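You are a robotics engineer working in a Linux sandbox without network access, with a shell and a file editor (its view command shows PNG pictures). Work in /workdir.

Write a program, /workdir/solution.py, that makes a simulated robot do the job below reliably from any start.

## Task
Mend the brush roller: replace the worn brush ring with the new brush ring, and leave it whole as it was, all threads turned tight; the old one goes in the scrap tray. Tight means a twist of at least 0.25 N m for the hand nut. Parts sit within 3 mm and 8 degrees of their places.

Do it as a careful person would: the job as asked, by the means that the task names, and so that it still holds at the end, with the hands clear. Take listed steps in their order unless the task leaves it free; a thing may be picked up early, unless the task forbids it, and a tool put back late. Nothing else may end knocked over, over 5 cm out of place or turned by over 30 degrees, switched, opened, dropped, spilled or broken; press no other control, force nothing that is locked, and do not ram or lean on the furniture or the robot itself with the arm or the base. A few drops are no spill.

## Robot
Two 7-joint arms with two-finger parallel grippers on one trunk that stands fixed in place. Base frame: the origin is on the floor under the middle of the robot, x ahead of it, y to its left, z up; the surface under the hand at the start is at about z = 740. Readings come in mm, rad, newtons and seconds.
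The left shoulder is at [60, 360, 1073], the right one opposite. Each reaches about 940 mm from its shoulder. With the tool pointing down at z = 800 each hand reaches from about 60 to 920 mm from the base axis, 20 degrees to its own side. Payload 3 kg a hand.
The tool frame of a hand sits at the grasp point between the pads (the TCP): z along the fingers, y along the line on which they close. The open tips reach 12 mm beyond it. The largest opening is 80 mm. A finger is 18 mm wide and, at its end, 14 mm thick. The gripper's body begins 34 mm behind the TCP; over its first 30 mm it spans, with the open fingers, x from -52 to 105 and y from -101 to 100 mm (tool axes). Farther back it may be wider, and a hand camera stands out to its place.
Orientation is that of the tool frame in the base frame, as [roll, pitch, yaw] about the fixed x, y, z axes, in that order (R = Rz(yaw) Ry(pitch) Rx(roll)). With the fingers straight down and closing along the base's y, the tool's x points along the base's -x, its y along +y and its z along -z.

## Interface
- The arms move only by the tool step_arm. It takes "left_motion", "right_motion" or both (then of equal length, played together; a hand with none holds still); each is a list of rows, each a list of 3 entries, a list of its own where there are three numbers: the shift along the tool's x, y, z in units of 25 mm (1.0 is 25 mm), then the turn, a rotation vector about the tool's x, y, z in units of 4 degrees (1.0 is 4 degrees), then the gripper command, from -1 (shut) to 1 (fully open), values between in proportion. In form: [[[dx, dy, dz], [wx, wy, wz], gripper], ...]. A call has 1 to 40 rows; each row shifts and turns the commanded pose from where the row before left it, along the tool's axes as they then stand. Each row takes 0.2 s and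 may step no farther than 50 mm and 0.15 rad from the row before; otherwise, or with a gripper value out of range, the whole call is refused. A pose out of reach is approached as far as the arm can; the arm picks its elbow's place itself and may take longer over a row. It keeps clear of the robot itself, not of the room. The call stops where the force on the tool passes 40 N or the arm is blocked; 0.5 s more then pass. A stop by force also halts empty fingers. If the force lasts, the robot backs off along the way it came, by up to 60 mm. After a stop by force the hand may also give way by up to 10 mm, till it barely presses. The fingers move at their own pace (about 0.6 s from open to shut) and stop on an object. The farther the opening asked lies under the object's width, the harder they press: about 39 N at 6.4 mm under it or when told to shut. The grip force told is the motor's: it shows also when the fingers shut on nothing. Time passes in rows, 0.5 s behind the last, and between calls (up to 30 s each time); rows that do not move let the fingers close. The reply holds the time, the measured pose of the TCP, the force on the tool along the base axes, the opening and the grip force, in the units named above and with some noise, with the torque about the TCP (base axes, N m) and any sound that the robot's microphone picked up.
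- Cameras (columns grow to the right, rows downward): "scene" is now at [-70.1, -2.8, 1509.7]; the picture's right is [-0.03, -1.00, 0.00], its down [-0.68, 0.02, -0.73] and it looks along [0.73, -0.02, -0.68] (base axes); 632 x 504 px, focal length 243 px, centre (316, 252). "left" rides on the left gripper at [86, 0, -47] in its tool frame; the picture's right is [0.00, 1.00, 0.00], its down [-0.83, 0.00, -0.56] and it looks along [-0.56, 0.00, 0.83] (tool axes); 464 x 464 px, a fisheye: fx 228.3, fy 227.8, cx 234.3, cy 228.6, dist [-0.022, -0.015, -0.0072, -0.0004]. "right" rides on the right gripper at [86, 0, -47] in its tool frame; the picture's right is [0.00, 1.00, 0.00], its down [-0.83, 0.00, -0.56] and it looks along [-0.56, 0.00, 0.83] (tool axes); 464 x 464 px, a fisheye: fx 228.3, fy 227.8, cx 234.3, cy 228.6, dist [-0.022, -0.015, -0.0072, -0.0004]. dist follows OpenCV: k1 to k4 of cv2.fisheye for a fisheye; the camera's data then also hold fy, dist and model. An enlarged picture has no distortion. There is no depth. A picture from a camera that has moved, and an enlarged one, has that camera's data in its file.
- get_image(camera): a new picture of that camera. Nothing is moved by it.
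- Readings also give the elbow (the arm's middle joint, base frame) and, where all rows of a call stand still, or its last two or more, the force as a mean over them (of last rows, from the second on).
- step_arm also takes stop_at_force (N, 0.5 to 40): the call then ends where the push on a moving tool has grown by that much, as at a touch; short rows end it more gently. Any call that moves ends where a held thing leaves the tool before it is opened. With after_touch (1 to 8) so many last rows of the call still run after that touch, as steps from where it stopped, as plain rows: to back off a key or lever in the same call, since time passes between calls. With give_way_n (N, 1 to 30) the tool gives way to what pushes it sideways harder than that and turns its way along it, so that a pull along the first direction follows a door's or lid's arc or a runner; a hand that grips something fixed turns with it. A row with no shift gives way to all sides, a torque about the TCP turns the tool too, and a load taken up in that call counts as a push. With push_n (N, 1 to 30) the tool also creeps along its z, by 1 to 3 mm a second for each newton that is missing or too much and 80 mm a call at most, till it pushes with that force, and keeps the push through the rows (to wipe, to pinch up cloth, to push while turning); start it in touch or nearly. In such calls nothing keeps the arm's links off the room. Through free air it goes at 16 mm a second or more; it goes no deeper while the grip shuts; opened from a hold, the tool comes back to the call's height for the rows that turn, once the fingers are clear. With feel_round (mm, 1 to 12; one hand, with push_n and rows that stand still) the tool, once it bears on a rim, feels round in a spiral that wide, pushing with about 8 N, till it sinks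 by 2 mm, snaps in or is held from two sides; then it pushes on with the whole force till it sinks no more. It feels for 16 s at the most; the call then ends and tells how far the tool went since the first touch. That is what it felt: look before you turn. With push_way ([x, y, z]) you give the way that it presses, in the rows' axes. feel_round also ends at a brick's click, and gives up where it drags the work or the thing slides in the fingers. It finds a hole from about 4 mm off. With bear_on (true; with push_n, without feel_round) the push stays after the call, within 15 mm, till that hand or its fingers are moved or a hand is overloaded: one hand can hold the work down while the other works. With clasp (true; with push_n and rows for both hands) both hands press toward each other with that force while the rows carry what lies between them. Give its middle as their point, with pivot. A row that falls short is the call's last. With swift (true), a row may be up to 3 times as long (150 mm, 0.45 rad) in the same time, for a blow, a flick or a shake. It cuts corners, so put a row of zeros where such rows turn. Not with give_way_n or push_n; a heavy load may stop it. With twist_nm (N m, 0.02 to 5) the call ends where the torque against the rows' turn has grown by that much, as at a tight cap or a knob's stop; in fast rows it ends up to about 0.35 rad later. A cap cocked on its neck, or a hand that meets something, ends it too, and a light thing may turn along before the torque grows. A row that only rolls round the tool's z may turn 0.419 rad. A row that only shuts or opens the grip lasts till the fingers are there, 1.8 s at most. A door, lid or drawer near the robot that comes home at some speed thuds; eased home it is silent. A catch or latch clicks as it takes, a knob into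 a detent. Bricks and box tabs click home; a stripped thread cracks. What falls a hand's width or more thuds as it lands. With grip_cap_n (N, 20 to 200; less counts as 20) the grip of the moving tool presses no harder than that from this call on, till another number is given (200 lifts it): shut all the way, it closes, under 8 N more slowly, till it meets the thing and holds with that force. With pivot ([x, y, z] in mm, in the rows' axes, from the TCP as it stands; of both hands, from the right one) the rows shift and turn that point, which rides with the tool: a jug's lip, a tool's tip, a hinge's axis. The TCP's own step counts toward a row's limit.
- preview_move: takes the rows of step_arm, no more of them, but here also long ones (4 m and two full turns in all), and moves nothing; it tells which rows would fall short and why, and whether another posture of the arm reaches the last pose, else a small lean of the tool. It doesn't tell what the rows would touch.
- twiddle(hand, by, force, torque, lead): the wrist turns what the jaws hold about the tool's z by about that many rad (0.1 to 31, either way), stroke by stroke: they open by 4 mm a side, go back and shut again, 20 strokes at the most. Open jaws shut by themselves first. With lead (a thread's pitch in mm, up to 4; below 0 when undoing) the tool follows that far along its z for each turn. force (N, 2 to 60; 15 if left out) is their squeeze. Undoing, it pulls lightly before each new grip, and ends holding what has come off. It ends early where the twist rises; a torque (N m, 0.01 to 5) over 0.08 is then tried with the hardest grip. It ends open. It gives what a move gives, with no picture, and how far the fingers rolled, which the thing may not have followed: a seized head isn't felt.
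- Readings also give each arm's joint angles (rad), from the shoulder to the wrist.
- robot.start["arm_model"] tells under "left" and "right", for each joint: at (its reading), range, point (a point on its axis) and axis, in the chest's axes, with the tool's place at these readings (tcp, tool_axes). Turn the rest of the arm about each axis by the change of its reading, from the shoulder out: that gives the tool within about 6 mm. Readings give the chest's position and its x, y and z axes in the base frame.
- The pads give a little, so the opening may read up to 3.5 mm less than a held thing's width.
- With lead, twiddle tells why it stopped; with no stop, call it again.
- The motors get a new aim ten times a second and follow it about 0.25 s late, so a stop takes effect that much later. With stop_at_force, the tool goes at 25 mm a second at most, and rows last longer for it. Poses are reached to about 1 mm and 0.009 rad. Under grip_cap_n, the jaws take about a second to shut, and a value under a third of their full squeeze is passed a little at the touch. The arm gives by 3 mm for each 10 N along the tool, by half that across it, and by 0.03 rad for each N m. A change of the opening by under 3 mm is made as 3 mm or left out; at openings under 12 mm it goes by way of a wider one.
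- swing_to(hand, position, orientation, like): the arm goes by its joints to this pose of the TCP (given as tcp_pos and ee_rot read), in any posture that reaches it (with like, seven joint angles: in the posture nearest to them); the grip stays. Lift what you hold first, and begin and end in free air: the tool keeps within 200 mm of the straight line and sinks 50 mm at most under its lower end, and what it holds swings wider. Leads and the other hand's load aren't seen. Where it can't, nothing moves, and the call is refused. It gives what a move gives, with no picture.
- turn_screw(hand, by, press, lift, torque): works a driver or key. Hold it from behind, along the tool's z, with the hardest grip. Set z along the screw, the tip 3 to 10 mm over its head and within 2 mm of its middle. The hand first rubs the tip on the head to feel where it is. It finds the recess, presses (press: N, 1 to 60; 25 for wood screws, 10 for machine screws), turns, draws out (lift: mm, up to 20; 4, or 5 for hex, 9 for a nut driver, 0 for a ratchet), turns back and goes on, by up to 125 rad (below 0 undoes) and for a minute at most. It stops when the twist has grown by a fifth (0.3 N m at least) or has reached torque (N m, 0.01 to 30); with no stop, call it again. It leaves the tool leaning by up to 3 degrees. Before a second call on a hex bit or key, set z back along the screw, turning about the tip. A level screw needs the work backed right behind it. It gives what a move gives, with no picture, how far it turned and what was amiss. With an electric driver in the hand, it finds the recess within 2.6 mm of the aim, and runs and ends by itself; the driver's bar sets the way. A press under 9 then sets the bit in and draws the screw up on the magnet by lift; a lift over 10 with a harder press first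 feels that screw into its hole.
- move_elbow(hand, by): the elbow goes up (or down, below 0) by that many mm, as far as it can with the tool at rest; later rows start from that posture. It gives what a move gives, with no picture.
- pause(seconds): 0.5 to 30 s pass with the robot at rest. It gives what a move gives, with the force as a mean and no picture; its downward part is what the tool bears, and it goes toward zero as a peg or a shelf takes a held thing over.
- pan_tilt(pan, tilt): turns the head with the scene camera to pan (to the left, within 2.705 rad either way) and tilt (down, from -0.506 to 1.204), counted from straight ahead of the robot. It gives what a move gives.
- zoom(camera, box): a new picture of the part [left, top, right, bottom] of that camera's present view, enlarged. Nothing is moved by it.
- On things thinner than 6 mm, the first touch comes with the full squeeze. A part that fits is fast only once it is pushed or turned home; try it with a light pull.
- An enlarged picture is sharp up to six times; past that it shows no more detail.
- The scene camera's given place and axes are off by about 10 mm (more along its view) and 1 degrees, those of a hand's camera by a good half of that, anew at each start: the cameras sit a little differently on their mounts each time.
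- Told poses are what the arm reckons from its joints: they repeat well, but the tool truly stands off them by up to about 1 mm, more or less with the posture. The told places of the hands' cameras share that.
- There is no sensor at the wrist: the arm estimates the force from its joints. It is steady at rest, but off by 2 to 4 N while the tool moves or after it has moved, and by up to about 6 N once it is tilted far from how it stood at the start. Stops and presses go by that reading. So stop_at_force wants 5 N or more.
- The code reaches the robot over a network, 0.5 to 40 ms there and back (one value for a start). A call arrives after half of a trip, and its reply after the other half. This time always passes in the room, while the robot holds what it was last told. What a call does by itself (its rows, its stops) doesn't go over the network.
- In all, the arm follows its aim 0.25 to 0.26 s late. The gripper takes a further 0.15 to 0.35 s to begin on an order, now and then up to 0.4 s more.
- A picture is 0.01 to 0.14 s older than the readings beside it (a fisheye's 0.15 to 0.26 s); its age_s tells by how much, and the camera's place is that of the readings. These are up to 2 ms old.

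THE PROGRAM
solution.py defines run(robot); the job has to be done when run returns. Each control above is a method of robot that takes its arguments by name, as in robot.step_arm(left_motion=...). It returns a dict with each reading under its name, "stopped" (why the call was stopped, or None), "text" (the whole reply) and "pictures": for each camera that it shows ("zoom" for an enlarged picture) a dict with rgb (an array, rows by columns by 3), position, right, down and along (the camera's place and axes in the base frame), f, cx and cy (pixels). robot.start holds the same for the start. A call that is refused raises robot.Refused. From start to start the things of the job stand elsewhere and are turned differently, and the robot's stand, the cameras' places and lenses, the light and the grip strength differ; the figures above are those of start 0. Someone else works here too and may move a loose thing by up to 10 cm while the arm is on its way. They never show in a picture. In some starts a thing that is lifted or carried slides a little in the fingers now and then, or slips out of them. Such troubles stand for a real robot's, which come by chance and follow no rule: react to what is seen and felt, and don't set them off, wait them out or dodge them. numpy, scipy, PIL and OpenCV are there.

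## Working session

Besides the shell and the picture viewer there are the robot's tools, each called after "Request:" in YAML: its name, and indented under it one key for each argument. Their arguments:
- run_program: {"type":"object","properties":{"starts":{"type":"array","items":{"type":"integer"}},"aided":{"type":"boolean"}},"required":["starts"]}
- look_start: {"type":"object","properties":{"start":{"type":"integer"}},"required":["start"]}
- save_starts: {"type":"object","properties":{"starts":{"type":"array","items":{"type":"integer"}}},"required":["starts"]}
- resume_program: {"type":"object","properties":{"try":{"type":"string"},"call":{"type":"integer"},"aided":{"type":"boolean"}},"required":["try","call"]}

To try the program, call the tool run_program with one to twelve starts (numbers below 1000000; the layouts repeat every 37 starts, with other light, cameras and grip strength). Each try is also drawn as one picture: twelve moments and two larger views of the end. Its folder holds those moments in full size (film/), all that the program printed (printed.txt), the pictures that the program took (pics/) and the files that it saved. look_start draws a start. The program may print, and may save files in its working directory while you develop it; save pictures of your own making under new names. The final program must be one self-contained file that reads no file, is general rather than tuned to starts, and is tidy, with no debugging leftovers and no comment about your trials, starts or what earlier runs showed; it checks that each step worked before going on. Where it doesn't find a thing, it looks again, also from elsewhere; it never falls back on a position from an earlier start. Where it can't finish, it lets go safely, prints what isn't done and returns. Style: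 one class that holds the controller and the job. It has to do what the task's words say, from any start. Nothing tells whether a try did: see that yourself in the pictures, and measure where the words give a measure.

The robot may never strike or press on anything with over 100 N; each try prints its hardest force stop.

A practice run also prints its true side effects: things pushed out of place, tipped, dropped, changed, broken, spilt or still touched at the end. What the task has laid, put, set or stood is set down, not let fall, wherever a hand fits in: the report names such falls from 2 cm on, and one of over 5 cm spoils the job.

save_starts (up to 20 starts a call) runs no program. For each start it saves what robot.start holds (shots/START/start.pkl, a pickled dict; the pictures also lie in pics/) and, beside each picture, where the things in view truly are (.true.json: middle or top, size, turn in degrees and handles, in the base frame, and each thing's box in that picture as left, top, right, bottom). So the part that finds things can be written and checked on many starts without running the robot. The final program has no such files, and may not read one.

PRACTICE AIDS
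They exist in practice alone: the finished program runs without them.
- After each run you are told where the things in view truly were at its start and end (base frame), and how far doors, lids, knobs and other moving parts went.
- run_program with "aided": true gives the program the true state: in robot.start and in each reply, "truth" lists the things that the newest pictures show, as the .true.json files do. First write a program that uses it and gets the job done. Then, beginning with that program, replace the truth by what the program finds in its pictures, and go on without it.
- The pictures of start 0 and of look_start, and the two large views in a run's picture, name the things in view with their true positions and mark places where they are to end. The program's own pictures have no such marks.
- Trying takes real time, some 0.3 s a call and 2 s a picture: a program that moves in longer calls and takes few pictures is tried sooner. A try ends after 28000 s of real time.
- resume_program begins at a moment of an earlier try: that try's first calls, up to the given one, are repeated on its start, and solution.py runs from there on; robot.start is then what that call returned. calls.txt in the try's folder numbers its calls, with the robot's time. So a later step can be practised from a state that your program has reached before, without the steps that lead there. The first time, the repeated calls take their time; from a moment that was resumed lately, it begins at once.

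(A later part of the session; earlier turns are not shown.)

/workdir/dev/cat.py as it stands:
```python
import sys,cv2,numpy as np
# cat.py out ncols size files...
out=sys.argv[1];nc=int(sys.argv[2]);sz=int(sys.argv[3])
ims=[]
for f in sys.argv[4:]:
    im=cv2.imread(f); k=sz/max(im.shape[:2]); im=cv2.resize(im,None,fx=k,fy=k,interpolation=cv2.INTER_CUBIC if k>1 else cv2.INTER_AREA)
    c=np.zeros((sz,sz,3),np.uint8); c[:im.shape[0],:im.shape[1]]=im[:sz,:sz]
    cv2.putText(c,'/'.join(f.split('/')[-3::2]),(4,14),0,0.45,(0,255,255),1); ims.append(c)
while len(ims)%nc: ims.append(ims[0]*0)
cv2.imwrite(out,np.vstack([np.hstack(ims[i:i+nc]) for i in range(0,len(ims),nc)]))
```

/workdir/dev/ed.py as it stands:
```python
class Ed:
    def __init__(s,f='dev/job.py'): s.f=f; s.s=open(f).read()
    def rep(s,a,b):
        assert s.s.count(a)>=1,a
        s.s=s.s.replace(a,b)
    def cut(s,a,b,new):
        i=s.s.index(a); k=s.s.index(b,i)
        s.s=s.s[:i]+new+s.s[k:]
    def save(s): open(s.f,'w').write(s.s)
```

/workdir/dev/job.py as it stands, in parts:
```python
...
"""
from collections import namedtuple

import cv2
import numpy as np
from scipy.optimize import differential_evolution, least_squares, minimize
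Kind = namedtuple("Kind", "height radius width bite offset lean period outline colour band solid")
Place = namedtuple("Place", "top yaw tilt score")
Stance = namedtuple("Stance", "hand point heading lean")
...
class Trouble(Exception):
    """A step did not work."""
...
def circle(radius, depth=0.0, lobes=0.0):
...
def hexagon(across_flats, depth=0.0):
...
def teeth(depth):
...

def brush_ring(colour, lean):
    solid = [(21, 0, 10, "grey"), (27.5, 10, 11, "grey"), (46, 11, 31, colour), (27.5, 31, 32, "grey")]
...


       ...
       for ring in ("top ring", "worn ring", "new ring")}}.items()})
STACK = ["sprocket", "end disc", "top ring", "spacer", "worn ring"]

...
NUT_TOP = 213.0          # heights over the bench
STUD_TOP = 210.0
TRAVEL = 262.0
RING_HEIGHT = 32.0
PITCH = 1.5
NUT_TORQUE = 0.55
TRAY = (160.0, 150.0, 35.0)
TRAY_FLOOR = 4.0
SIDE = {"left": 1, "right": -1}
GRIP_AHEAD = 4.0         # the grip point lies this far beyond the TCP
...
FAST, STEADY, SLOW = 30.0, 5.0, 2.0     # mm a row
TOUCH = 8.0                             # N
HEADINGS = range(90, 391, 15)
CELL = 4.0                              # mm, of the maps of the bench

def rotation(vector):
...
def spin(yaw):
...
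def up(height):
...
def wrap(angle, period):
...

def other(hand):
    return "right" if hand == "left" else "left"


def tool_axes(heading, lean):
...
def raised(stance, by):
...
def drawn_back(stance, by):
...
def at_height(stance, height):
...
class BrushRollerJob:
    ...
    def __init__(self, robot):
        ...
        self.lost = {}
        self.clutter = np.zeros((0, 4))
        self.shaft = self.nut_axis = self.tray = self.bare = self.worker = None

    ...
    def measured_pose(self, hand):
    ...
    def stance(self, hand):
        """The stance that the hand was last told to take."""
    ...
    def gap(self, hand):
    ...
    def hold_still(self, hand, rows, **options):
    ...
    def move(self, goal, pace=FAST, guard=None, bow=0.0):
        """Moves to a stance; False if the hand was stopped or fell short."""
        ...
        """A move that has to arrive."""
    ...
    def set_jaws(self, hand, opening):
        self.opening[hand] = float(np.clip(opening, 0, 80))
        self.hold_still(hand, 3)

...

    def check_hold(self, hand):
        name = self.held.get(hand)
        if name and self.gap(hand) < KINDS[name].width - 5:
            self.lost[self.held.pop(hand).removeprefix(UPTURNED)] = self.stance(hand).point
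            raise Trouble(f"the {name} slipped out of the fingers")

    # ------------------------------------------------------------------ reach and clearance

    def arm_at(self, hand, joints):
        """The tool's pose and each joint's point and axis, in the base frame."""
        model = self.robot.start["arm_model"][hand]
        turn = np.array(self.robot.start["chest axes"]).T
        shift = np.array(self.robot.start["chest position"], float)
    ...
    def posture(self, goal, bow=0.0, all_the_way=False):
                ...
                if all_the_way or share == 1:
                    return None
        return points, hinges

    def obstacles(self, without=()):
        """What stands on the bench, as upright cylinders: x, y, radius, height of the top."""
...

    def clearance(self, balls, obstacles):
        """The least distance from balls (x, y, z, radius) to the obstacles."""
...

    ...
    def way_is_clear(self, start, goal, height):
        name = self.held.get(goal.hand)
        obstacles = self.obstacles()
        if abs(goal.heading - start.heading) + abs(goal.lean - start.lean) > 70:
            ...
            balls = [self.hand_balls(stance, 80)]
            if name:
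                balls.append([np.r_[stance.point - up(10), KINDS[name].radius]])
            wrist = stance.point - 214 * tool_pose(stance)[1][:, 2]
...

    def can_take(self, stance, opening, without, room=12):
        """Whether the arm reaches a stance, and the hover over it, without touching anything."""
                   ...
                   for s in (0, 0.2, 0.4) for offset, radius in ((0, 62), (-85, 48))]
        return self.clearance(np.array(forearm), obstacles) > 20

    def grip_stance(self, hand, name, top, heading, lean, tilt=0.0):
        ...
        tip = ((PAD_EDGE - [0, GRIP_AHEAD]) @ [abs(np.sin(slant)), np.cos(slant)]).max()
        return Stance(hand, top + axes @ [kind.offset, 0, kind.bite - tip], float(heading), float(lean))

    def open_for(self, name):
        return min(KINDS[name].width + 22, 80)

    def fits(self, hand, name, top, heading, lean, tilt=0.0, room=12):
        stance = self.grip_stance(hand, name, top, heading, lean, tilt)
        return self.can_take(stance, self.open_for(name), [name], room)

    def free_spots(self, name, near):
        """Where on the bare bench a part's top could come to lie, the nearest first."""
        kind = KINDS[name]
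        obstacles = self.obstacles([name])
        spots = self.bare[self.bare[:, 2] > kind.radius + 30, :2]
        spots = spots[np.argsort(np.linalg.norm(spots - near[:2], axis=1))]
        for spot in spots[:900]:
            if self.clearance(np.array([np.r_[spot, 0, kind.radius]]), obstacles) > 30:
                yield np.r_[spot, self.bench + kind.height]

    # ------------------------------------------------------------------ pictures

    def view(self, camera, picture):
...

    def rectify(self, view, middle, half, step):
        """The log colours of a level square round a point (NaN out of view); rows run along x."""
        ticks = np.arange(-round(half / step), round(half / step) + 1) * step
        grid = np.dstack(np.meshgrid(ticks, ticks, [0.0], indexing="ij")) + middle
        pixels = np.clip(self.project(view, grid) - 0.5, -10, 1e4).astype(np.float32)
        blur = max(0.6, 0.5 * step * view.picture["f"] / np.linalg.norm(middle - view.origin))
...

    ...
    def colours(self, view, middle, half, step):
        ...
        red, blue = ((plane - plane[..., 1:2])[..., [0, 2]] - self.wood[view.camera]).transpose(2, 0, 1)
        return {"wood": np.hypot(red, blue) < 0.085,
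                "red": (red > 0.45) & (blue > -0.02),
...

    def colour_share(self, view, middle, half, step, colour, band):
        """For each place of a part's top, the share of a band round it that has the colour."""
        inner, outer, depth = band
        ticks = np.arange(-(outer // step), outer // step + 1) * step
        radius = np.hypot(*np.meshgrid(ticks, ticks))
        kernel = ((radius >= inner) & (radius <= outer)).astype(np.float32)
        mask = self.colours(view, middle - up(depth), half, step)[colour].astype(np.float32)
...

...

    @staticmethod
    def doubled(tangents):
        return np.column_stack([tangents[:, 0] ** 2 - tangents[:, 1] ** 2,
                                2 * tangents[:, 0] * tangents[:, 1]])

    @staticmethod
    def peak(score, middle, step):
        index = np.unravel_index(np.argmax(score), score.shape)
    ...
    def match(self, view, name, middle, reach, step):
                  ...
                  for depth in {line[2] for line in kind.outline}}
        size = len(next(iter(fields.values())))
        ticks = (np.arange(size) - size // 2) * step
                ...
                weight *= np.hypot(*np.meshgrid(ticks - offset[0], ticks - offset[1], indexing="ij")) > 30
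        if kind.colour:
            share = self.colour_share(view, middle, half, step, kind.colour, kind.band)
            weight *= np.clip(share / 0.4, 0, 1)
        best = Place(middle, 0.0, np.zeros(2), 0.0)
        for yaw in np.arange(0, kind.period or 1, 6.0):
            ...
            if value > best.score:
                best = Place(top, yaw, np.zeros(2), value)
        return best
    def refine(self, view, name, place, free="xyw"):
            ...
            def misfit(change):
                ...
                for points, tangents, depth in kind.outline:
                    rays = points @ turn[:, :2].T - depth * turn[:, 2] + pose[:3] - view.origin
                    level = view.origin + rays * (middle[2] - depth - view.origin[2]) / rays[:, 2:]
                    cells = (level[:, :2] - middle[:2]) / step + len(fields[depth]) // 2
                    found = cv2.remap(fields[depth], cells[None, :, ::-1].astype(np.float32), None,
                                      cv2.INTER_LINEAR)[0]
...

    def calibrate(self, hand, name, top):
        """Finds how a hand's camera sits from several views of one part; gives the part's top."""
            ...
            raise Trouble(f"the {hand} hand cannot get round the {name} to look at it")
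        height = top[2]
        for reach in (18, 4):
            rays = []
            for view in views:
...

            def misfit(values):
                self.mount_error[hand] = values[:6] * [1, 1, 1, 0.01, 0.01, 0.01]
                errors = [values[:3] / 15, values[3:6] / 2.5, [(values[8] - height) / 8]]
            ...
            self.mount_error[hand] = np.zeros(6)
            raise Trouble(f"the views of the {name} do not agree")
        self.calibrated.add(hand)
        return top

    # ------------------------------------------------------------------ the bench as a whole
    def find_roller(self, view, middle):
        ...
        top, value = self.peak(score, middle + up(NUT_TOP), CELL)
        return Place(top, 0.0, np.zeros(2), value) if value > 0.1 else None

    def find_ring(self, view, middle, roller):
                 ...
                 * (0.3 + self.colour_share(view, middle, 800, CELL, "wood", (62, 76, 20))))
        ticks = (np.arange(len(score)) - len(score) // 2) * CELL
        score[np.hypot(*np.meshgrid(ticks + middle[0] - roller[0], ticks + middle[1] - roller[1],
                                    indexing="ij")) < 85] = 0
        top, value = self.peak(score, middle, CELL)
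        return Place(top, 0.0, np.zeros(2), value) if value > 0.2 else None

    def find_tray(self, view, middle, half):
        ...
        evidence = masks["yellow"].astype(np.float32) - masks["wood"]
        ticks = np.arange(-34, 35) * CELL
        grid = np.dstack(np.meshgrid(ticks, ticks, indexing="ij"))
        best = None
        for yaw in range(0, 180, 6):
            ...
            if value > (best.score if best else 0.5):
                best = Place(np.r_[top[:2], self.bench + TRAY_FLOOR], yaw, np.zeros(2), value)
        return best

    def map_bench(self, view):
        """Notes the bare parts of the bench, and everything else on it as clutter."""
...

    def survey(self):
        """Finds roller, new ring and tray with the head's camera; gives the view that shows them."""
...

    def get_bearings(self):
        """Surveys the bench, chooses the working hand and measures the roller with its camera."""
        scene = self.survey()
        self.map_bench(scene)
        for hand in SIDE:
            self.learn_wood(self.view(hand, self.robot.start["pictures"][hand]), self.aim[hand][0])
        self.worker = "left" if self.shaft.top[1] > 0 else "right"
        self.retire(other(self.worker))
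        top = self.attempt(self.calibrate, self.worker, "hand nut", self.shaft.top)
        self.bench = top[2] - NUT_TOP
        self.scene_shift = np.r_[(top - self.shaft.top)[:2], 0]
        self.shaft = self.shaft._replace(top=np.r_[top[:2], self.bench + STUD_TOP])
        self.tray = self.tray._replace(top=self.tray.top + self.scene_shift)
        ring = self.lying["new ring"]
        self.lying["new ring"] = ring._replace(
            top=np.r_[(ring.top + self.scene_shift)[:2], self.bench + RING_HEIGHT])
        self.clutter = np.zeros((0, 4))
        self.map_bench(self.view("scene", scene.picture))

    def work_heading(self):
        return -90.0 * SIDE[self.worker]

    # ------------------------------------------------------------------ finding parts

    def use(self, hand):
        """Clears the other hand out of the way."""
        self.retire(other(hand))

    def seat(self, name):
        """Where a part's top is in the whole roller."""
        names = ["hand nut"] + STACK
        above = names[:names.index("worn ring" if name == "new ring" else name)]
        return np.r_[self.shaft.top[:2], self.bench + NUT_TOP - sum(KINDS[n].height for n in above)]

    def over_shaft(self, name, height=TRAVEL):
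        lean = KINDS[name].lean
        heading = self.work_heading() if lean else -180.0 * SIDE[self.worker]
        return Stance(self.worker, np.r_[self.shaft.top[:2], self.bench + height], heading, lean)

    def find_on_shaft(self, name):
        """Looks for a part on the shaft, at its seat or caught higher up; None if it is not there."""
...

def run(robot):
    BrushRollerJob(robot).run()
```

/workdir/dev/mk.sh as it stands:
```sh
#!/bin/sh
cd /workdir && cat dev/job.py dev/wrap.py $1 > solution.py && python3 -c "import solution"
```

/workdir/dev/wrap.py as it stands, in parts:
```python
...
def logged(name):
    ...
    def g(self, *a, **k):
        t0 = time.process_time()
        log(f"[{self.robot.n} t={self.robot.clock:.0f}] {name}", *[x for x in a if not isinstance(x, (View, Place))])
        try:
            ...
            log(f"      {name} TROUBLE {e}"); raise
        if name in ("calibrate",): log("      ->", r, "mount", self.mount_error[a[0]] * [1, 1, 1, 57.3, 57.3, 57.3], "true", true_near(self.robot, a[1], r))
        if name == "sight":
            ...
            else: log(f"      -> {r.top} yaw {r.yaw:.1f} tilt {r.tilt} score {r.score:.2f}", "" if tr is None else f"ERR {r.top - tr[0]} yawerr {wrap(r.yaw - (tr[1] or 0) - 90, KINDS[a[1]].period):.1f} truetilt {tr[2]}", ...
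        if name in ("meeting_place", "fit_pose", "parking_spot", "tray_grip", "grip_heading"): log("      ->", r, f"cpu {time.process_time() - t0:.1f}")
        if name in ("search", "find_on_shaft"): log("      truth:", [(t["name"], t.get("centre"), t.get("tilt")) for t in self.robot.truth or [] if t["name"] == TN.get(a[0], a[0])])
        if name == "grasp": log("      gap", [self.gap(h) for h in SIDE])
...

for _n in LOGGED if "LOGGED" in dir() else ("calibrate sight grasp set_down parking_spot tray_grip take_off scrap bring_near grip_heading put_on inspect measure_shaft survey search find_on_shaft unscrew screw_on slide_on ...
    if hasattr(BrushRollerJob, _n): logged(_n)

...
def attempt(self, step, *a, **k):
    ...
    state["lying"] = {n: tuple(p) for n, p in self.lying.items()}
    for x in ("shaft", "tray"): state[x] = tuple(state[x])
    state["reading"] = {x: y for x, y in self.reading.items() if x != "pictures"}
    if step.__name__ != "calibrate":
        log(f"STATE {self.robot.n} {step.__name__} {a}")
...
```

```bash
cd /workdir
cat > dev/x3.py <<'EOF'


def experiment(p):
    j = resumed(p, "018_start0", 128)
    j.clutter = j.clutter[np.linalg.norm(j.clutter[:, :2] - j.tray.top[:2], axis=1) > 130]
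    h = "left"
    def tr(name): return [(t["centre"], t["yaw"], t["tilt"]) for t in p.truth if t["name"] == TN.get(name, name) and t["centre"][0] < 560]
    for name, yaw, offs in (("top ring", 0, (0, 1.5, -1.5, -3)), ("top ring", 30, (0, 1.5, -1.5, -3)), ("end disc", 0, (0, 1.5, -1.5, -3))):
      for off in offs:
        try:
            pl = j.inspect(name, h, -180., 0.)
        except Trouble as t:
            j.recover(); pl = j.inspect(name, h, -180., 0.)
        j.set_jaws(h, 50)
        hd = -180 + pl.yaw + yaw
        g = Stance(h, pl.top + tool_axes(hd, 0) @ [0, j.gap(h) / 2 + 7 + off, -7], hd, 0.)
        j.go(raised(g, 10)); ok = j.move(raised(g, -12), 1, 6)
        d = g.point[2] - j.stance(h).point[2]
        p.zoom(camera=h, box=[100, 200, 360, 460])
        log("TRY", name, yaw, off, "ok", ok, "depth", round(d, 1), "seen", pl.top, tr(name))
        j.move(raised(g, 70))
EOF
dev/mk.sh dev/x3.py
```

```text
(no output)
```

Request:
resume_program:
  try: "runs/018_start0"
  call: 128
  aided: true

```text
start 0: the program ran to its end; ended at 557 s after 97 calls; force stops 0; side effects: none; picture: runs/021_start0/film.png
truly, at the start (base frame, mm): brush ring middle [647.0, 40.0, 790.0], turned -90.0 degrees; brush ring middle [732.0, 191.0, 756.0], turned 142.0 degrees; brush ring middle [647.0, 40.0, 878.0], turned -90.0 degrees; end disc middle [647.0, 40.0, 902.0], turned -90.0 degrees; sprocket middle [647.0, 40.0, 920.0], turned -90.0 degrees; hand nut middle [647.0, 40.0, 941.0], turned -90.0 degrees; worn brush ring middle [647.0, 40.0, 834.0], turned -90.0 degrees; scrap tray top [665.0, -179.0, 744.0], turned -111.0 degrees; soft finger middle [666.0, 508.0, 797.0], turned -90.0 degrees; scrap tray middle [665.0, -179.0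, 757.0], turned -111.0 degrees
truly, at the end (base frame, mm): brush ring middle [647.0, 40.0, 790.0], turned -90.0 degrees; spacer middle [647.0, 40.0, 812.0], turned -90.0 degrees; brush ring middle [732.0, 191.0, 756.0], turned 142.0 degrees; spacer middle [567.0, 180.0, 746.0], turned -90.0 degrees; brush ring middle [389.0, 78.0, 756.0], turned -90.0 degrees; end disc middle [427.0, -40.0, 748.0], turned -90.0 degrees; sprocket middle [507.0, 121.0, 750.0], turned -90.0 degrees; hand nut middle [488.0, 40.0, 751.0], turned -91.0 degrees; worn brush ring middle [647.0, 40.0, 834.0], turned -90.0 degrees; scrap tray top [665.0, -179.0, 744.0], turned -111.0 degrees; scrap tray middle [665.0, -179.0, 757.0], turned -111.0 degrees
END 225 calls, clock 556.5 cpu 4
```

```bash
cd /workdir; grep TRY runs/021_start0/log.txt; f=($(ls runs/021_start0/pics/*zoom.png)); python3 dev/cat.py v.png 3 500 ${f[1]} ${f[9]} ${f[17]}
```

```text
TRY top ring 0 0 ok False depth -1.5 seen [388.7  80.5 771.5] [([388.0, 79.0, 756.0], -89.0, 0)]
TRY top ring 0 1.5 ok False depth -1.6 seen [388.5  80.  771.5] [([388.0, 79.0, 756.0], -89.0, 0)]
TRY top ring 0 -1.5 ok False depth -1.4 seen [388.6  79.7 771.5] [([388.0, 79.0, 756.0], -89.0, 0)]
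TRY top ring 0 -3 ok False depth -1.5 seen [389.   79.4 771.5] [([388.0, 79.0, 756.0], -89.0, 0)]
TRY top ring 30 0 ok False depth -1.5 seen [389.1  79.3 771.5] [([388.0, 79.0, 756.0], -89.0, 0)]
TRY top ring 30 1.5 ok False depth -1.2 seen [389.2  79.4 771.5] [([389.0, 79.0, 756.0], -89.0, 0)]
TRY top ring 30 -1.5 ok False depth -1.3 seen [388.9  79.1 771.5] [([389.0, 78.0, 756.0], -89.0, 0)]
TRY top ring 30 -3 ok False depth -1.3 seen [389.2  79.  771.5] [([389.0, 78.0, 756.0], -90.0, 0)]
TRY end disc 0 0 ok True depth 12.7 seen [427.  -39.1 755.5] [([427.0, -40.0, 748.0], -90.0, 0)]
TRY end disc 0 1.5 ok False depth -1.3 seen [427.4 -39.  755.5] [([427.0, -40.0, 748.0], -90.0, 0)]
TRY end disc 0 -1.5 ok False depth -1.3 seen [427.4 -39.1 755.5] [([427.0, -40.0, 748.0], -90.0, 0)]
TRY end disc 0 -3 ok False depth -1.4 seen [427.2 -39.2 755.5] [([427.0, -40.0, 748.0], -90.0, 0)]
```

View /workdir/v.png

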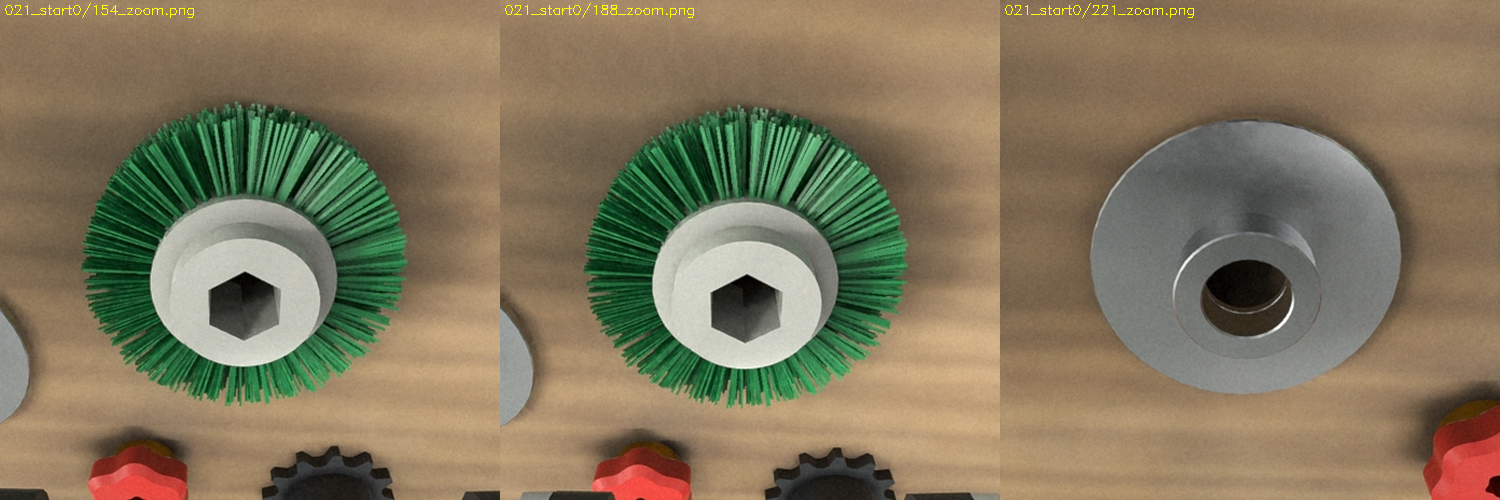

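```bash
cd /workdir && cat > /tmp/t.py <<'EOF'
import sys; sys.path.insert(0,'dev')
from off import *
rows=[]
pal={'wood':(60,90,120),'red':(0,0,255),'orange':(0,140,255),'yellow':(0,255,255),'green':(0,200,0),'grey':(200,200,200)}
for run,hand in (('runs/017_start1','right'),('runs/017_start20','right'),('runs/017_start2','right'),('runs/017_start3','right')):
    j,tops=open_run(run)
    f=sorted(glob.glob(run+'/pics/*_right.png'))
    f=[x for x in f if 140<int(x.split('/')[-1][:3])<260][0]
    v=j.view(hand,load(f)); mid=np.r_[v.origin[:2]+v.axes[:2,2]*(755-v.origin[2])/v.axes[2,2],755]
    pl=j.rectify(v,mid,220,1.0); m=j.colours(v,mid,220,1.0)
    im=np.clip(np.nan_to_num(np.exp(pl)-8),0,255).astype('u1')[...,::-1]
    lab=np.zeros_like(im)
    for k,c in pal.items(): lab[m[k]]=c
    ch=((pl-pl[...,1:2])[...,[0,2]]-j.wood[hand]); c2=np.clip(np.nan_to_num(np.dstack([128+300*ch[...,1],128+100*(pl[...,1]-np.nanmedian(pl[...,1])),128+300*ch[...,0]])),0,255).astype('u1')
    rows.append(np.vstack([im,lab,c2]))
cv2.imwrite('v.png',np.hstack(rows))
EOF
python3 /tmp/t.py
```

```text
(no output)
```

View /workdir/v.png

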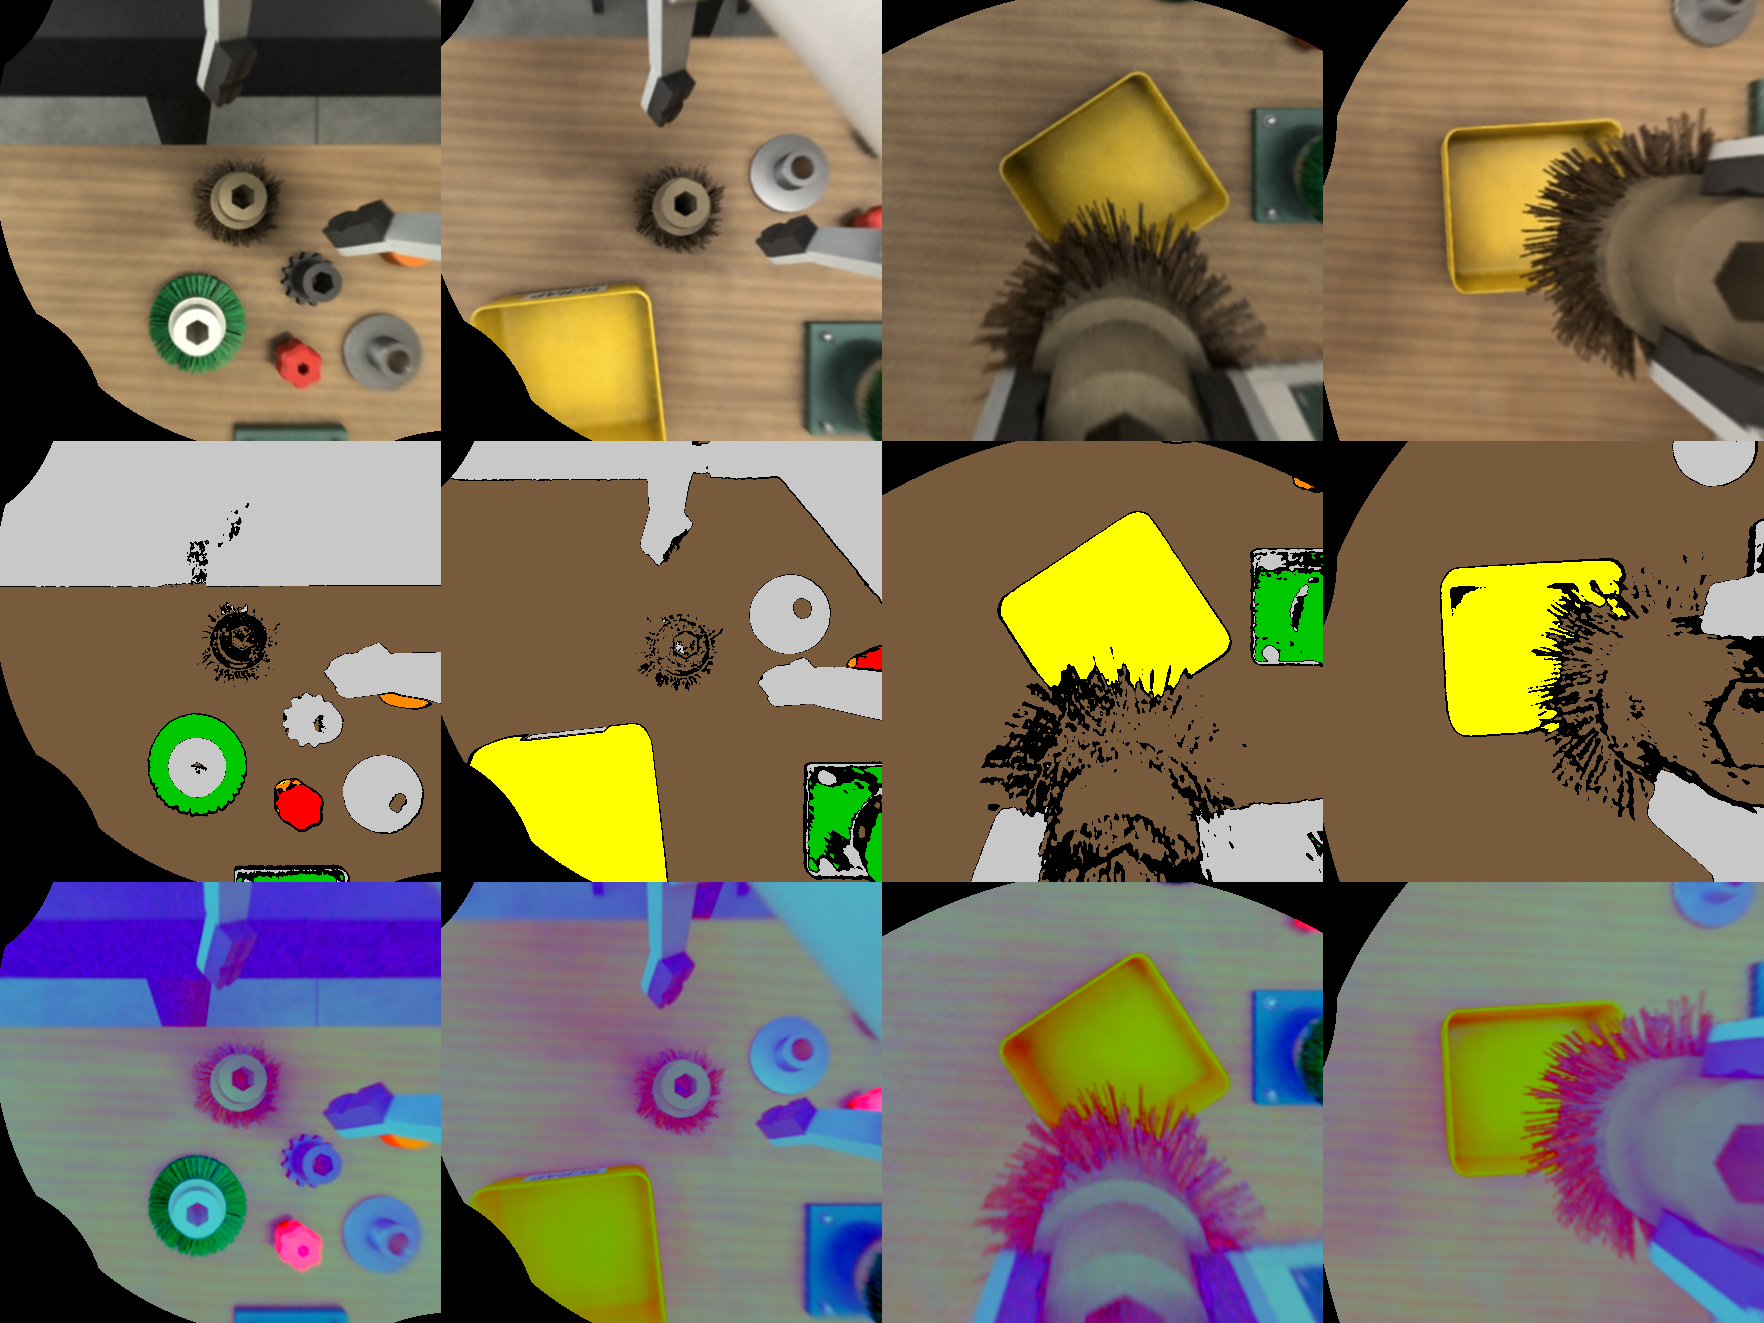

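```bash
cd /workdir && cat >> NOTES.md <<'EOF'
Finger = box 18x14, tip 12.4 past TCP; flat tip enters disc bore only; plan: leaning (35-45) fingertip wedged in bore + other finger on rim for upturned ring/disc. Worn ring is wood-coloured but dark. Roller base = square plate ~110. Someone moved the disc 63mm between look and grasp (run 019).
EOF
cp dev/job.py dev/job_v3.py && python3 - <<'EOF'
import sys; sys.path.insert(0,'dev')
from ed import Ed
e=Ed()
e.rep('Place = namedtuple("Place", "top yaw tilt score")','Place = namedtuple("Place", "top yaw tilt score", defaults=(0.0, np.zeros(2), 0.0))\nHold = namedtuple("Hold", "name slant yaw")')
e.cut('def brush_ring(','STACK = [','''def brush_ring(lean, colour, bristles, hub):
    solid = [(21, 0, 10, hub), (27.5, 10, 11, hub), (46, 11, 31, bristles), (27.5, 31, 32, hub)]
    return Kind(32, 47, 41.2, 8.5, 0, lean, 60, [hexagon(20), circle(21), circle(27.5, 10)],
                colour, (32, 42, 11), solid)


# width is what the jaws read on a part, bite how far they reach below its top, offset how far their
# middle is from its axis, and lean that of the hand which fits it. period is the turn after which it
# fits again (0 if round), band the radii and depth at which it shows its colour, and solid its shape
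# as cylinders: radius, upper and lower depth, colour.
KINDS = {
    "hand nut": Kind(23, 22, 39.5, 13, 0, 0, 60,
                     [circle(5.35, 0, 0.08), circle(17.1, 0, 0.085), circle(19.95, 2, 0.085)],
                     "red", (8, 15, 0), [(20, 0, 14, "red"), (12, 14, 19, "red"), (13, 19, 23, "brass")]),
    "sprocket": Kind(20, 29, 37.4, 9.5, 0, 50, 60, [hexagon(20), circle(19), teeth(14)],
                     "grey", (13, 17, 0), [(19, 0, 14, "grey"), (26.5, 14, 20, "grey")]),
    "end disc": Kind(16, 42, 37.6, 9, 0, 50, 0, [circle(11.6), circle(19), circle(42, 12)],
                     "grey", (24, 38, 12), [(19, 0, 12, "grey"), (42, 12, 16, "grey")]),
    "spacer": Kind(12, 25, 49, 8.5, 0, 50, 0, [circle(11.6, 1), circle(12.8), circle(25)],
                   "orange", (15, 23, 0), [(25, 0, 12, "orange")]),
    "top ring": brush_ring(55, "green", "green", "grey"),
    "worn ring": brush_ring(62, "brown", "dark", "wood"),
    "new ring": brush_ring(62, "green", "green", "grey"),
    "shaft": Kind(0, 12, 0, 0, 0, 55, 60, [circle(4.1), hexagon(12.8, 20), hexagon(19.2, 26)],
                  None, None, None),
}
# The same parts lying on their heads. Those wider than the jaws are pinched between bore and rim.
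UPTURNED = "upturned "
KINDS.update({UPTURNED + name: KINDS[name]._replace(**underside) for name, underside in {
    "hand nut": dict(width=25.5, bite=8, colour="brass", band=(7, 12, 0),
                     outline=[circle(6.2), circle(13), circle(19.95, 11, 0.085)]),
    "sprocket": dict(width=56, bite=8, band=(13, 22, 0), outline=[hexagon(20), teeth(0)]),
    "end disc": dict(width=31.5, bite=4, offset=26, band=(16, 38, 0), outline=[circle(11.6), circle(42)]),
    **{ring: dict(width=36, bite=4, offset=28.5, band=(32, 42, 1), outline=[hexagon(20), circle(27.5)])
       for ring in ("top ring", "worn ring", "new ring")}}.items()})
''')
e.rep('HEADINGS = range(90, 391, 15)\n','')
e.rep('''        self.shaft = self.nut_axis =''','''        self.stack = NUT_TOP
        self.shaft = self.nut_axis =''')
e.cut('    def check_hold(self','    # ------------------------------------------------------------------ reach','''    def check_hold(self, hand):
        hold = self.held.get(hand)
        if hold and self.gap(hand) < KINDS[hold.name].width - 5:
            del self.held[hand]
            self.lose(hold.name, self.stance(hand).point, "slipped out of the fingers")

    def lose(self, name, near, how):
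        self.lying.pop(name, None)
        self.lost[name.removeprefix(UPTURNED)] = near
        raise Trouble(f"the {name} {how}")

''')
e.cut('    def obstacles(self','    def clearance','''    def obstacles(self, without=None):
        """What stands on the bench, as upright cylinders: x, y, radius, height of the top."""
        rows = [np.r_[place.top[:2], KINDS[name].radius, place.top[2]]
                for name, place in self.lying.items() if name != without]
        rows += [np.r_[self.shaft.top[:2], radius, self.bench + height] for radius, height in
                 ((68, 14), (48, min(self.stack, 172)), (30, self.stack), (12, NUT_TOP))]
        for along in np.linspace(-1, 1, 9):
            for wall in ((along, 1), (along, -1), (1, along), (-1, along)):
                offset = spin(self.tray.yaw)[:2, :2] @ np.multiply(wall, TRAY[:2]) / 2
                rows.append(np.r_[self.tray.top[:2] + offset, 8, self.bench + TRAY[2]])
        return np.vstack(rows + [self.clutter])

''')
e.rep('''        name = self.held.get(goal.hand)
        obstacles = self.obstacles()''','''        hold = self.held.get(goal.hand)
        obstacles = self.obstacles()''')
e.rep('''            if name:
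                balls.append([np.r_[stance.point - up(10), KINDS[name].radius]])''','''            if hold:
                kind = KINDS[hold.name]
                balls.append([np.r_[stance.point - up(10), kind.radius + kind.offset]])''')
e.rep("def can_take(self, stance, opening, without, room=12):","def can_take(self, stance, opening=80, without=None, room=12):")
e.rep("return self.clearance(np.array(forearm), obstacles) > 20","return self.clearance(np.array(forearm), obstacles) > room + 8")
e.rep("axes @ [kind.offset, 0, kind.bite - tip]","axes @ [0, kind.offset, kind.bite - tip]")
e.cut('    def open_for(self','    # ------------------------------------------------------------------ pictures','''    def open_for(self, name):
        kind = KINDS[name]
        return 2 * kind.offset - 14 if kind.offset else min(kind.width + 22, 80)

    def fits(self, hand, name, top, heading, lean, tilt=0.0, room=12):
        stance = self.grip_stance(hand, name, top, heading, lean, tilt)
        return self.can_take(stance, self.open_for(name), name, room)

    def free_spots(self, name, near):
        """Where on the bare bench a part's top could come to lie, near and roomy spots first."""
        kind = KINDS[name]
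        obstacles = self.obstacles(name)
        spots = self.bare[self.bare[:, 2] > kind.radius + 30]
        cost = np.linalg.norm(spots[:, :2] - near[:2], axis=1) - 1.5 * np.minimum(spots[:, 2], 130)
        for spot in spots[np.argsort(cost)[:900], :2]:
            if self.clearance(np.array([np.r_[spot, 0, kind.radius]]), obstacles) > 30:
                yield np.r_[spot, self.bench + kind.height]

''')
e.cut('''        return {"wood": np.hypot''','    def colour_share','''        wood, brown = np.hypot(red, blue) < 0.085, (red > -0.15) & (red < 0.3) & (abs(blue) < 0.25)
        shade = np.median(plane[wood, 1]) if wood.any() else 0.0
        return {"wood": wood,
                "brown": brown,
                "dark": brown & (plane[..., 1] < shade - 0.45),
                "red": (red > 0.45) & (blue > -0.02),
                "orange": (red > 0.18) & (blue < -0.08) & (blue > -red - 0.35),
                "yellow": (blue < -0.35) & (abs(red) < 0.3),
                "brass": (blue < -0.2) & (red > -0.3),
                "green": (red < -0.4) & (blue < 0.3),
                "grey": (red > -0.36) & (red < -0.06) & (blue > 0.1)}

''')
e.rep("best = Place(middle, 0.0, np.zeros(2), 0.0)","best = Place(middle)")
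e.rep("return Place(top, 0.0, np.zeros(2), value) if","return Place(top, score=value) if")
e.rep("best = Place(top, yaw, np.zeros(2), value)","best = Place(top, yaw, score=value)")
e.rep("self.bench + TRAY_FLOOR], yaw, np.zeros(2), value)","self.bench + TRAY_FLOOR], yaw, score=value)")
e.rep('''                    rays = points @ turn[:, :2].T - depth * turn[:, 2] + pose[:3] - view.origin
                    level = view.origin + rays * (middle[2] - depth - view.origin[2]) / rays[:, 2:]
                    cells = (level[:, :2] - middle[:2]) / step + len(fields[depth]) // 2
''','''                    line = points @ turn[:, :2].T - depth * turn[:, 2] + pose[:3]
                    cells = self.cast(view, line, middle - up(depth)) / step + len(fields[depth]) // 2
''')
e.rep('''    def rectify(self''','''    @staticmethod
    def cast(view, points, middle):
        """Where a camera sees points on the level plane through a point, counted from that point."""
        rays = points - view.origin
        return (view.origin + rays * (middle[2] - view.origin[2]) / rays[..., 2:] - middle)[..., :2]

    def rectify(self''')
e.rep('''        ticks = np.arange(-round(half / step), round(half / step) + 1) * step
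        grid = np.dstack(np.meshgrid(ticks, ticks, [0.0], indexing="ij")) + middle
        pixels = np.clip(self.project(view, grid) - 0.5''','''        pixels = np.clip(self.project(view, square(middle, half, step)) - 0.5''')
e.rep('''def other(hand):''','''def square(middle, half, step):
    """The points of a level grid round a point; its rows run along x."""
    ticks = np.arange(-round(half / step), round(half / step) + 1) * step
    return np.dstack(np.meshgrid(ticks, ticks, [0.0], indexing="ij")) + middle


def apart(points, point):
    """Level distances."""
    return np.linalg.norm(points[..., :2] - point[:2], axis=-1)


def other(hand):''')
e.rep("(NaN out of view); rows run along x.","(NaN out of view).")
e.cut('''        size = len(next(iter(fields.values())))''','''        if kind.colour:
            share''','''        grid = square(middle, half, step)
        weight = (apart(grid, middle) <= reach) * 1.0
        for known, place in self.lying.items():
            weight *= known == name or apart(grid, place.top) > 30
''')
e.cut('''        ticks = (np.arange(len(score)) - len(score) // 2) * CELL
        score[np.hypot''','''        top, value = self.peak(score, middle, CELL)
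        return Place(top, score=value) if value > 0.2''','''        score[apart(square(middle, 800, CELL), roller) < 85] = 0
''')
e.rep('''        ticks = np.arange(-34, 35) * CELL
        grid = np.dstack(np.meshgrid(ticks, ticks, indexing="ij"))
''','''        grid = square(np.zeros(3), 136, CELL)[..., :2]
''')
e.rep('''        ticks = np.arange(-(outer // step), outer // step + 1) * step
        radius = np.hypot(*np.meshgrid(ticks, ticks))
''','''        radius = apart(square(np.zeros(3), outer, step), np.zeros(2))
''')
e.cut('    def map_bench(self','    def survey','''    def hidden(self, view, grid, margin):
        """Which points of a level grid lie at or behind the roller, the tray or a known part."""
        hidden = np.zeros(grid.shape[:2], bool)
        obstacles = self.obstacles()
        for x, y, radius, top in obstacles[:len(obstacles) - len(self.clutter)]:
            for z in np.r_[np.arange(self.bench, top, 20), top]:
                stretch = (view.origin[2] - grid[0, 0, 2]) / (view.origin[2] - z)
                shadow = view.origin[:2] + stretch * ([x, y] - view.origin[:2])
                hidden |= apart(grid, shadow) < stretch * radius + margin
        return hidden

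    def map_bench(self, view):
        """Notes the bare parts of the bench, and everything else on it as clutter."""
        middle = np.r_[self.shaft.top[:2], self.bench]
        grid = square(middle, 800, CELL)
        bare = cv2.medianBlur(self.colours(view, middle, 800, CELL)["wood"].astype(np.uint8), 5)
        known = self.hidden(view, grid, 24) | (apart(grid, self.tray.top) < 110)
        room = cv2.distanceTransform(bare, cv2.DIST_L2, 5) * CELL
        self.bare = np.dstack([grid[..., :2], room])[::5, ::5].reshape(-1, 3)
        standing = (bare == 0) & ~known
        heights = np.zeros(bare.shape)
        for height in range(15, 256, 15):
            heights[standing] = height
            standing &= ~self.colours(view, middle + up(height), 800, CELL)["wood"]
        heights = cv2.dilate(heights, np.ones((4, 4)))[::4, ::4]
        cells = grid[::4, ::4, :2][heights > 0]
        clutter = np.column_stack([cells, np.full(len(cells), 10), self.bench + heights[heights > 0]])
        self.clutter = clutter[cells[:, 0] > middle[0] - 280]

''')
e.rep('''        self.clutter = np.zeros((0, 4))
        self.map_bench(self.view''','''        self.map_bench(self.view''')
e.cut('    def calibrate(self','        height = top[2]\n','''    def fit_solid(self, views, name, middle):
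        """The pose in which a part's shape best covers its colours in several views."""
        kind, half = KINDS[name], 110
        rim = square(np.zeros(3), 0, 1)[0] + [spin(angle)[:, 0] for angle in range(0, 360, 15)]
        cylinders = [np.vstack([radius * rim + up(depth - kind.height / 2) for depth in (upper, lower)])
                     for radius, upper, lower, _ in kind.solid]
        evidence = []
        for view in views:
            masks = self.colours(view, middle, half, 1.0)
            evidence.append(np.array([0.0 * masks["wood"]] + [2.0 * masks[c[3]] - 1 for c in kind.solid]))

        def cover(pose):
            axes, found = tool_axes(*pose[3:]), []
            for view, maps in zip(views, evidence):
                labels = np.zeros(maps.shape[1:], np.uint8)
                eye = (view.origin - pose[:3]) @ axes[:, 2]
                for index in np.argsort([-abs(eye - points[:, 2].mean()) for points in cylinders]):
                    cells = self.cast(view, cylinders[index] @ axes.T + pose[:3], middle) + half
                    hull = cv2.convexHull((16 * cells[:, ::-1]).astype(np.int32))
                    cv2.fillConvexPoly(labels, hull, int(index) + 1, shift=4)
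                covered = np.nonzero(labels)
                found.append(maps[(labels[covered], *covered)])
            return np.concatenate(found)

        bounds = [(middle[0] - 45, middle[0] + 45), (middle[1] - 45, middle[1] + 45),
                  (self.bench + kind.height / 2 - 2, self.bench + 60), (-270, 270), (0, 180)]
        pose = differential_evolution(lambda pose: -cover(pose).sum(), bounds, strategy="rand1bin",
                                      popsize=12, maxiter=70, recombination=0.9, polish=False, seed=0).x
        top = pose[:3] - tool_axes(*pose[3:])[:, 2] * kind.height / 2
        return Place(top, 0.0, -pose[4] * spin(pose[3])[:2, 1], cover(pose).mean())

    def look_down_on(self, point, height):
        """Brings a hand's camera over a point, the working hand's if it can; gives the hand."""
        for hand in (self.worker, other(self.worker)):
            for heading in (130, 90, 200, 270, 330):
                stance = Stance(hand, np.r_[point[:2], self.bench + height], -heading * SIDE[hand], 35.0)
                if self.can_take(stance):
                    self.use(hand)
                    self.travel(stance)
                    return hand
        return self.look_down_on(point, TRAVEL) if height < TRAVEL else None

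    def look_round(self, hand, top, radius):
        """Close-ups of the surroundings of a point from as many sides as a hand can get to."""
        views = []
        for heading, lean, height in VIEWPOINTS:
            stance = Stance(hand, top + up(height), -heading * SIDE[hand], lean)
            if self.can_take(stance, room=15):
                self.travel(stance)
                views.append(self.close_up(hand, top, radius))
        return views

    def calibrate(self, hand, name, top):
        """Finds how a hand's camera sits from several views of one part; gives the part's top."""
        views = self.look_round(hand, top, KINDS[name].radius + 24)
''')
e.rep('''        for reach in (18, 4):
            rays = []''','''        for reach in (22, 4):
            rays = []''')
e.rep('''            def misfit(values):
                self.mount_error''','''            if len(rays) < 3:
                break

            def misfit(values):
                self.mount_error''')
e.rep('''            raise Trouble(f"the views of the {name} do not agree")
        self.calibrated.add(hand)
        return top
''','''            return None
        self.calibrated.add(hand)
        return top
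''')
e.rep("CELL = 4.0 ",'''VIEWPOINTS = [(310, 20, 70), (260, 15, 50), (240, 35, 90), (200, 0, 45), (200, -15, 110), (150, 20, 70),
              (130, 45, 110), (110, 35, 50), (90, 55, 55), (75, 62, 130)]     # heading, lean, height
CELL = 4.0 ''')
e.cut('    def get_bearings','def run(robot):','''    def get_bearings(self):
        """Surveys the bench, chooses the working hand and measures the roller with its camera."""
        scene = self.survey()
        self.map_bench(scene)
        for hand in SIDE:
            self.learn_wood(self.view(hand, self.robot.start["pictures"][hand]), self.aim[hand][0])
        self.worker = "left" if self.shaft.top[1] > 0 else "right"
        hand = self.look_down_on(self.shaft.top, TRAVEL + 40)
        place = hand and self.sight(hand, "hand nut", self.shaft.top, 80)
        self.use(self.worker)
        top = place and self.calibrate(self.worker, "hand nut", place.top)
        if top is None:
            self.retire(self.worker)
            raise Trouble("the hand nut is not seen clearly on the roller")
        shift = np.r_[(top - self.shaft.top)[:2], top[2] - NUT_TOP - self.bench]
        self.bench += shift[2]
        self.scene_shift += shift
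        self.shaft = Place(np.r_[top[:2], self.bench + STUD_TOP])
        self.tray = self.tray._replace(top=self.tray.top + shift)
        self.lying["new ring"] = Place(self.lying["new ring"].top + shift)
        self.map_bench(self.view("scene", scene.picture))

    # ------------------------------------------------------------------ finding parts

    def use(self, hand):
        """Clears the other hand out of the way."""
        self.retire(other(hand))

    def seat(self, name):
        """Where a part's top is in the whole roller."""
        above = STACK[:STACK.index("worn ring" if name == "new ring" else name)]
        return np.r_[self.shaft.top[:2], self.bench + NUT_TOP - sum(KINDS[n].height for n in above)]

    @staticmethod
    def plain_heading(hand, lean):
        return -SIDE[hand] * (90.0 if lean > 25 else 180.0)

    def over_shaft(self, name, height=TRAVEL):
        hand, lean = self.worker, KINDS[name].lean
        point = np.r_[self.shaft.top[:2], self.bench + height]
        return Stance(hand, point, self.plain_heading(hand, lean), lean)

    def find_on_shaft(self, name):
        """Looks for a part on the shaft, at its seat or caught higher up; None if it is not there."""
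        hand, seat = self.worker, self.seat(name)
        self.use(hand)
        self.travel(self.over_shaft(name))
        best = None
        for height in np.arange(seat[2], self.bench + STUD_TOP + KINDS[name].height, 9):
            place = self.sight(hand, name, np.r_[seat[:2], height], 6, "xyzw")
            if place and place.score > (best.score if best else 0.4):
                best = place
                if abs(place.top[2] - seat[2]) < 4:
                    break
        return best

    def is_seated(self, name):
        place = self.find_on_shaft(name)
        return place is not None and abs(place.top[2] - self.seat(name)[2]) < 3.5

    def inspect(self, name, hand, heading, lean):
        """Hovers over where a loose part should lie and finds it there."""
        top = self.lying[name].top
        self.use(hand)
        if hand not in self.calibrated and self.calibrate(hand, name, top) is None:
            self.lose(name, top, f"is not seen clearly by the {hand} hand")
        self.travel(Stance(hand, top + up(75), heading, lean))
        place = self.sight(hand, name, top) or self.sight(hand, name, top, 40)
        if place is None or place.score < 0.45:
            self.lose(name, top, "is not where it lay")
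        self.lying[name] = place
        return place

    def check_neighbours(self, point):
        """Looks whether the parts round a point still lie where they did."""
        hand = self.look_down_on(point, TRAVEL)
        for name, place in list(self.lying.items()):
            if hand and apart(place.top, point) < 260 and not self.sight(hand, name, place.top):
                self.lost[name.removeprefix(UPTURNED)] = self.lying.pop(name).top

    def candidates(self, hand, name, middle):
        """Points within a hand's view at which a lost part may lie."""
        kind = KINDS[name]
        middle = np.r_[middle[:2], self.bench + kind.height]
        view = self.close_up(hand, middle, 200)
        places = [self.match(view, side, middle, 150, 1.0) for side in self.sides(name)]
        points = [place.top for place in sorted(places, key=lambda p: -p.score) if place.score > 0.3]
        middle = middle - up(kind.height / 2)
        grid = square(middle, 170, 2.0)
        mask = self.colours(view, middle, 170, 2.0)[max(kind.solid)[3]] & ~self.hidden(view, grid, 4)
        share = cv2.blur(mask.astype(np.float32), (int(kind.radius),) * 2)
        bare = self.bare[self.bare[:, 2] > 0]
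        for _ in range(4):
            point, value = self.peak(share, middle, 2.0)
            share[apart(grid, point) < 60] = 0
            if value > 0.2 and apart(bare, point).min() < 15 + 60 * (apart(point, self.shaft.top) < 200):
                points.append(point)
        return points

    @staticmethod
    def sides(name):
        return [side for side in (name, UPTURNED + name) if side in KINDS]

    def best_side(self, name, fit):
        """Which side of a part is up, by the better of two fits; gives that side and its place."""
        fits = [(side, fit(side)) for side in self.sides(name)]
        return max((pair for pair in fits if pair[1]), key=lambda pair: pair[1].score,
                   default=(name, Place(None)))

    def examine(self, name, point):
        """Looks closely at what may be a lost part and notes how it lies; False if it is not that."""
        kind = KINDS[name]
        top = np.r_[point[:2], self.bench + kind.height]
        hand = self.look_down_on(top, 130)
        if hand is None:
            return False
        side, place = self.best_side(name, lambda side: self.sight(hand, side, top, 30, "xyzwt"))
        if place.score > 0.55 and np.linalg.norm(place.tilt) < 6:
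            level = top[2] if abs(place.top[2] - top[2]) < 3 or hand not in self.calibrated else place.top[2]
            self.lying[side] = Place(np.r_[place.top[:2], level], place.yaw)
            return True
        views = self.look_round(hand, top + up(20), kind.radius + 60)
        solid = self.fit_solid(views[::len(views) // 4 + 1], name, top) if len(views) > 1 else None
        if solid is None or solid.score < 0.4:
            return False
        angle = np.linalg.norm(solid.tilt)
        axis = rotation(np.radians([*solid.tilt, 0]))[:, 2]
        side, place = name, solid
        if angle > 105:
            side = self.sides(name)[-1]
            place = solid._replace(top=solid.top - kind.height * axis, tilt=solid.tilt * (1 - 180 / angle))
        if np.linalg.norm(place.tilt) < 35:
            view = min(views, key=lambda view: apart(view.origin, place.top))
            closer = self.best_side(name, lambda side: max(
                (self.refine(view, side, place._replace(yaw=yaw), "xyzwt") for yaw in range(0, 60, 15)),
                key=lambda fit: fit.score))
            side, place = closer if closer[1].score > 0.5 else (side, place)
        self.lying[side] = place
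        return True

    def search(self, name, near):
        """Looks for a part on the bench from one place after another, ever farther from a point."""
        tried = []
        lookouts = square(near, 540, 180).reshape(-1, 3)
        for lookout in sorted(lookouts, key=lambda point: apart(point, near)):
            on_bench = apart(self.bare[self.bare[:, 2] > 0], lookout).min() < 100
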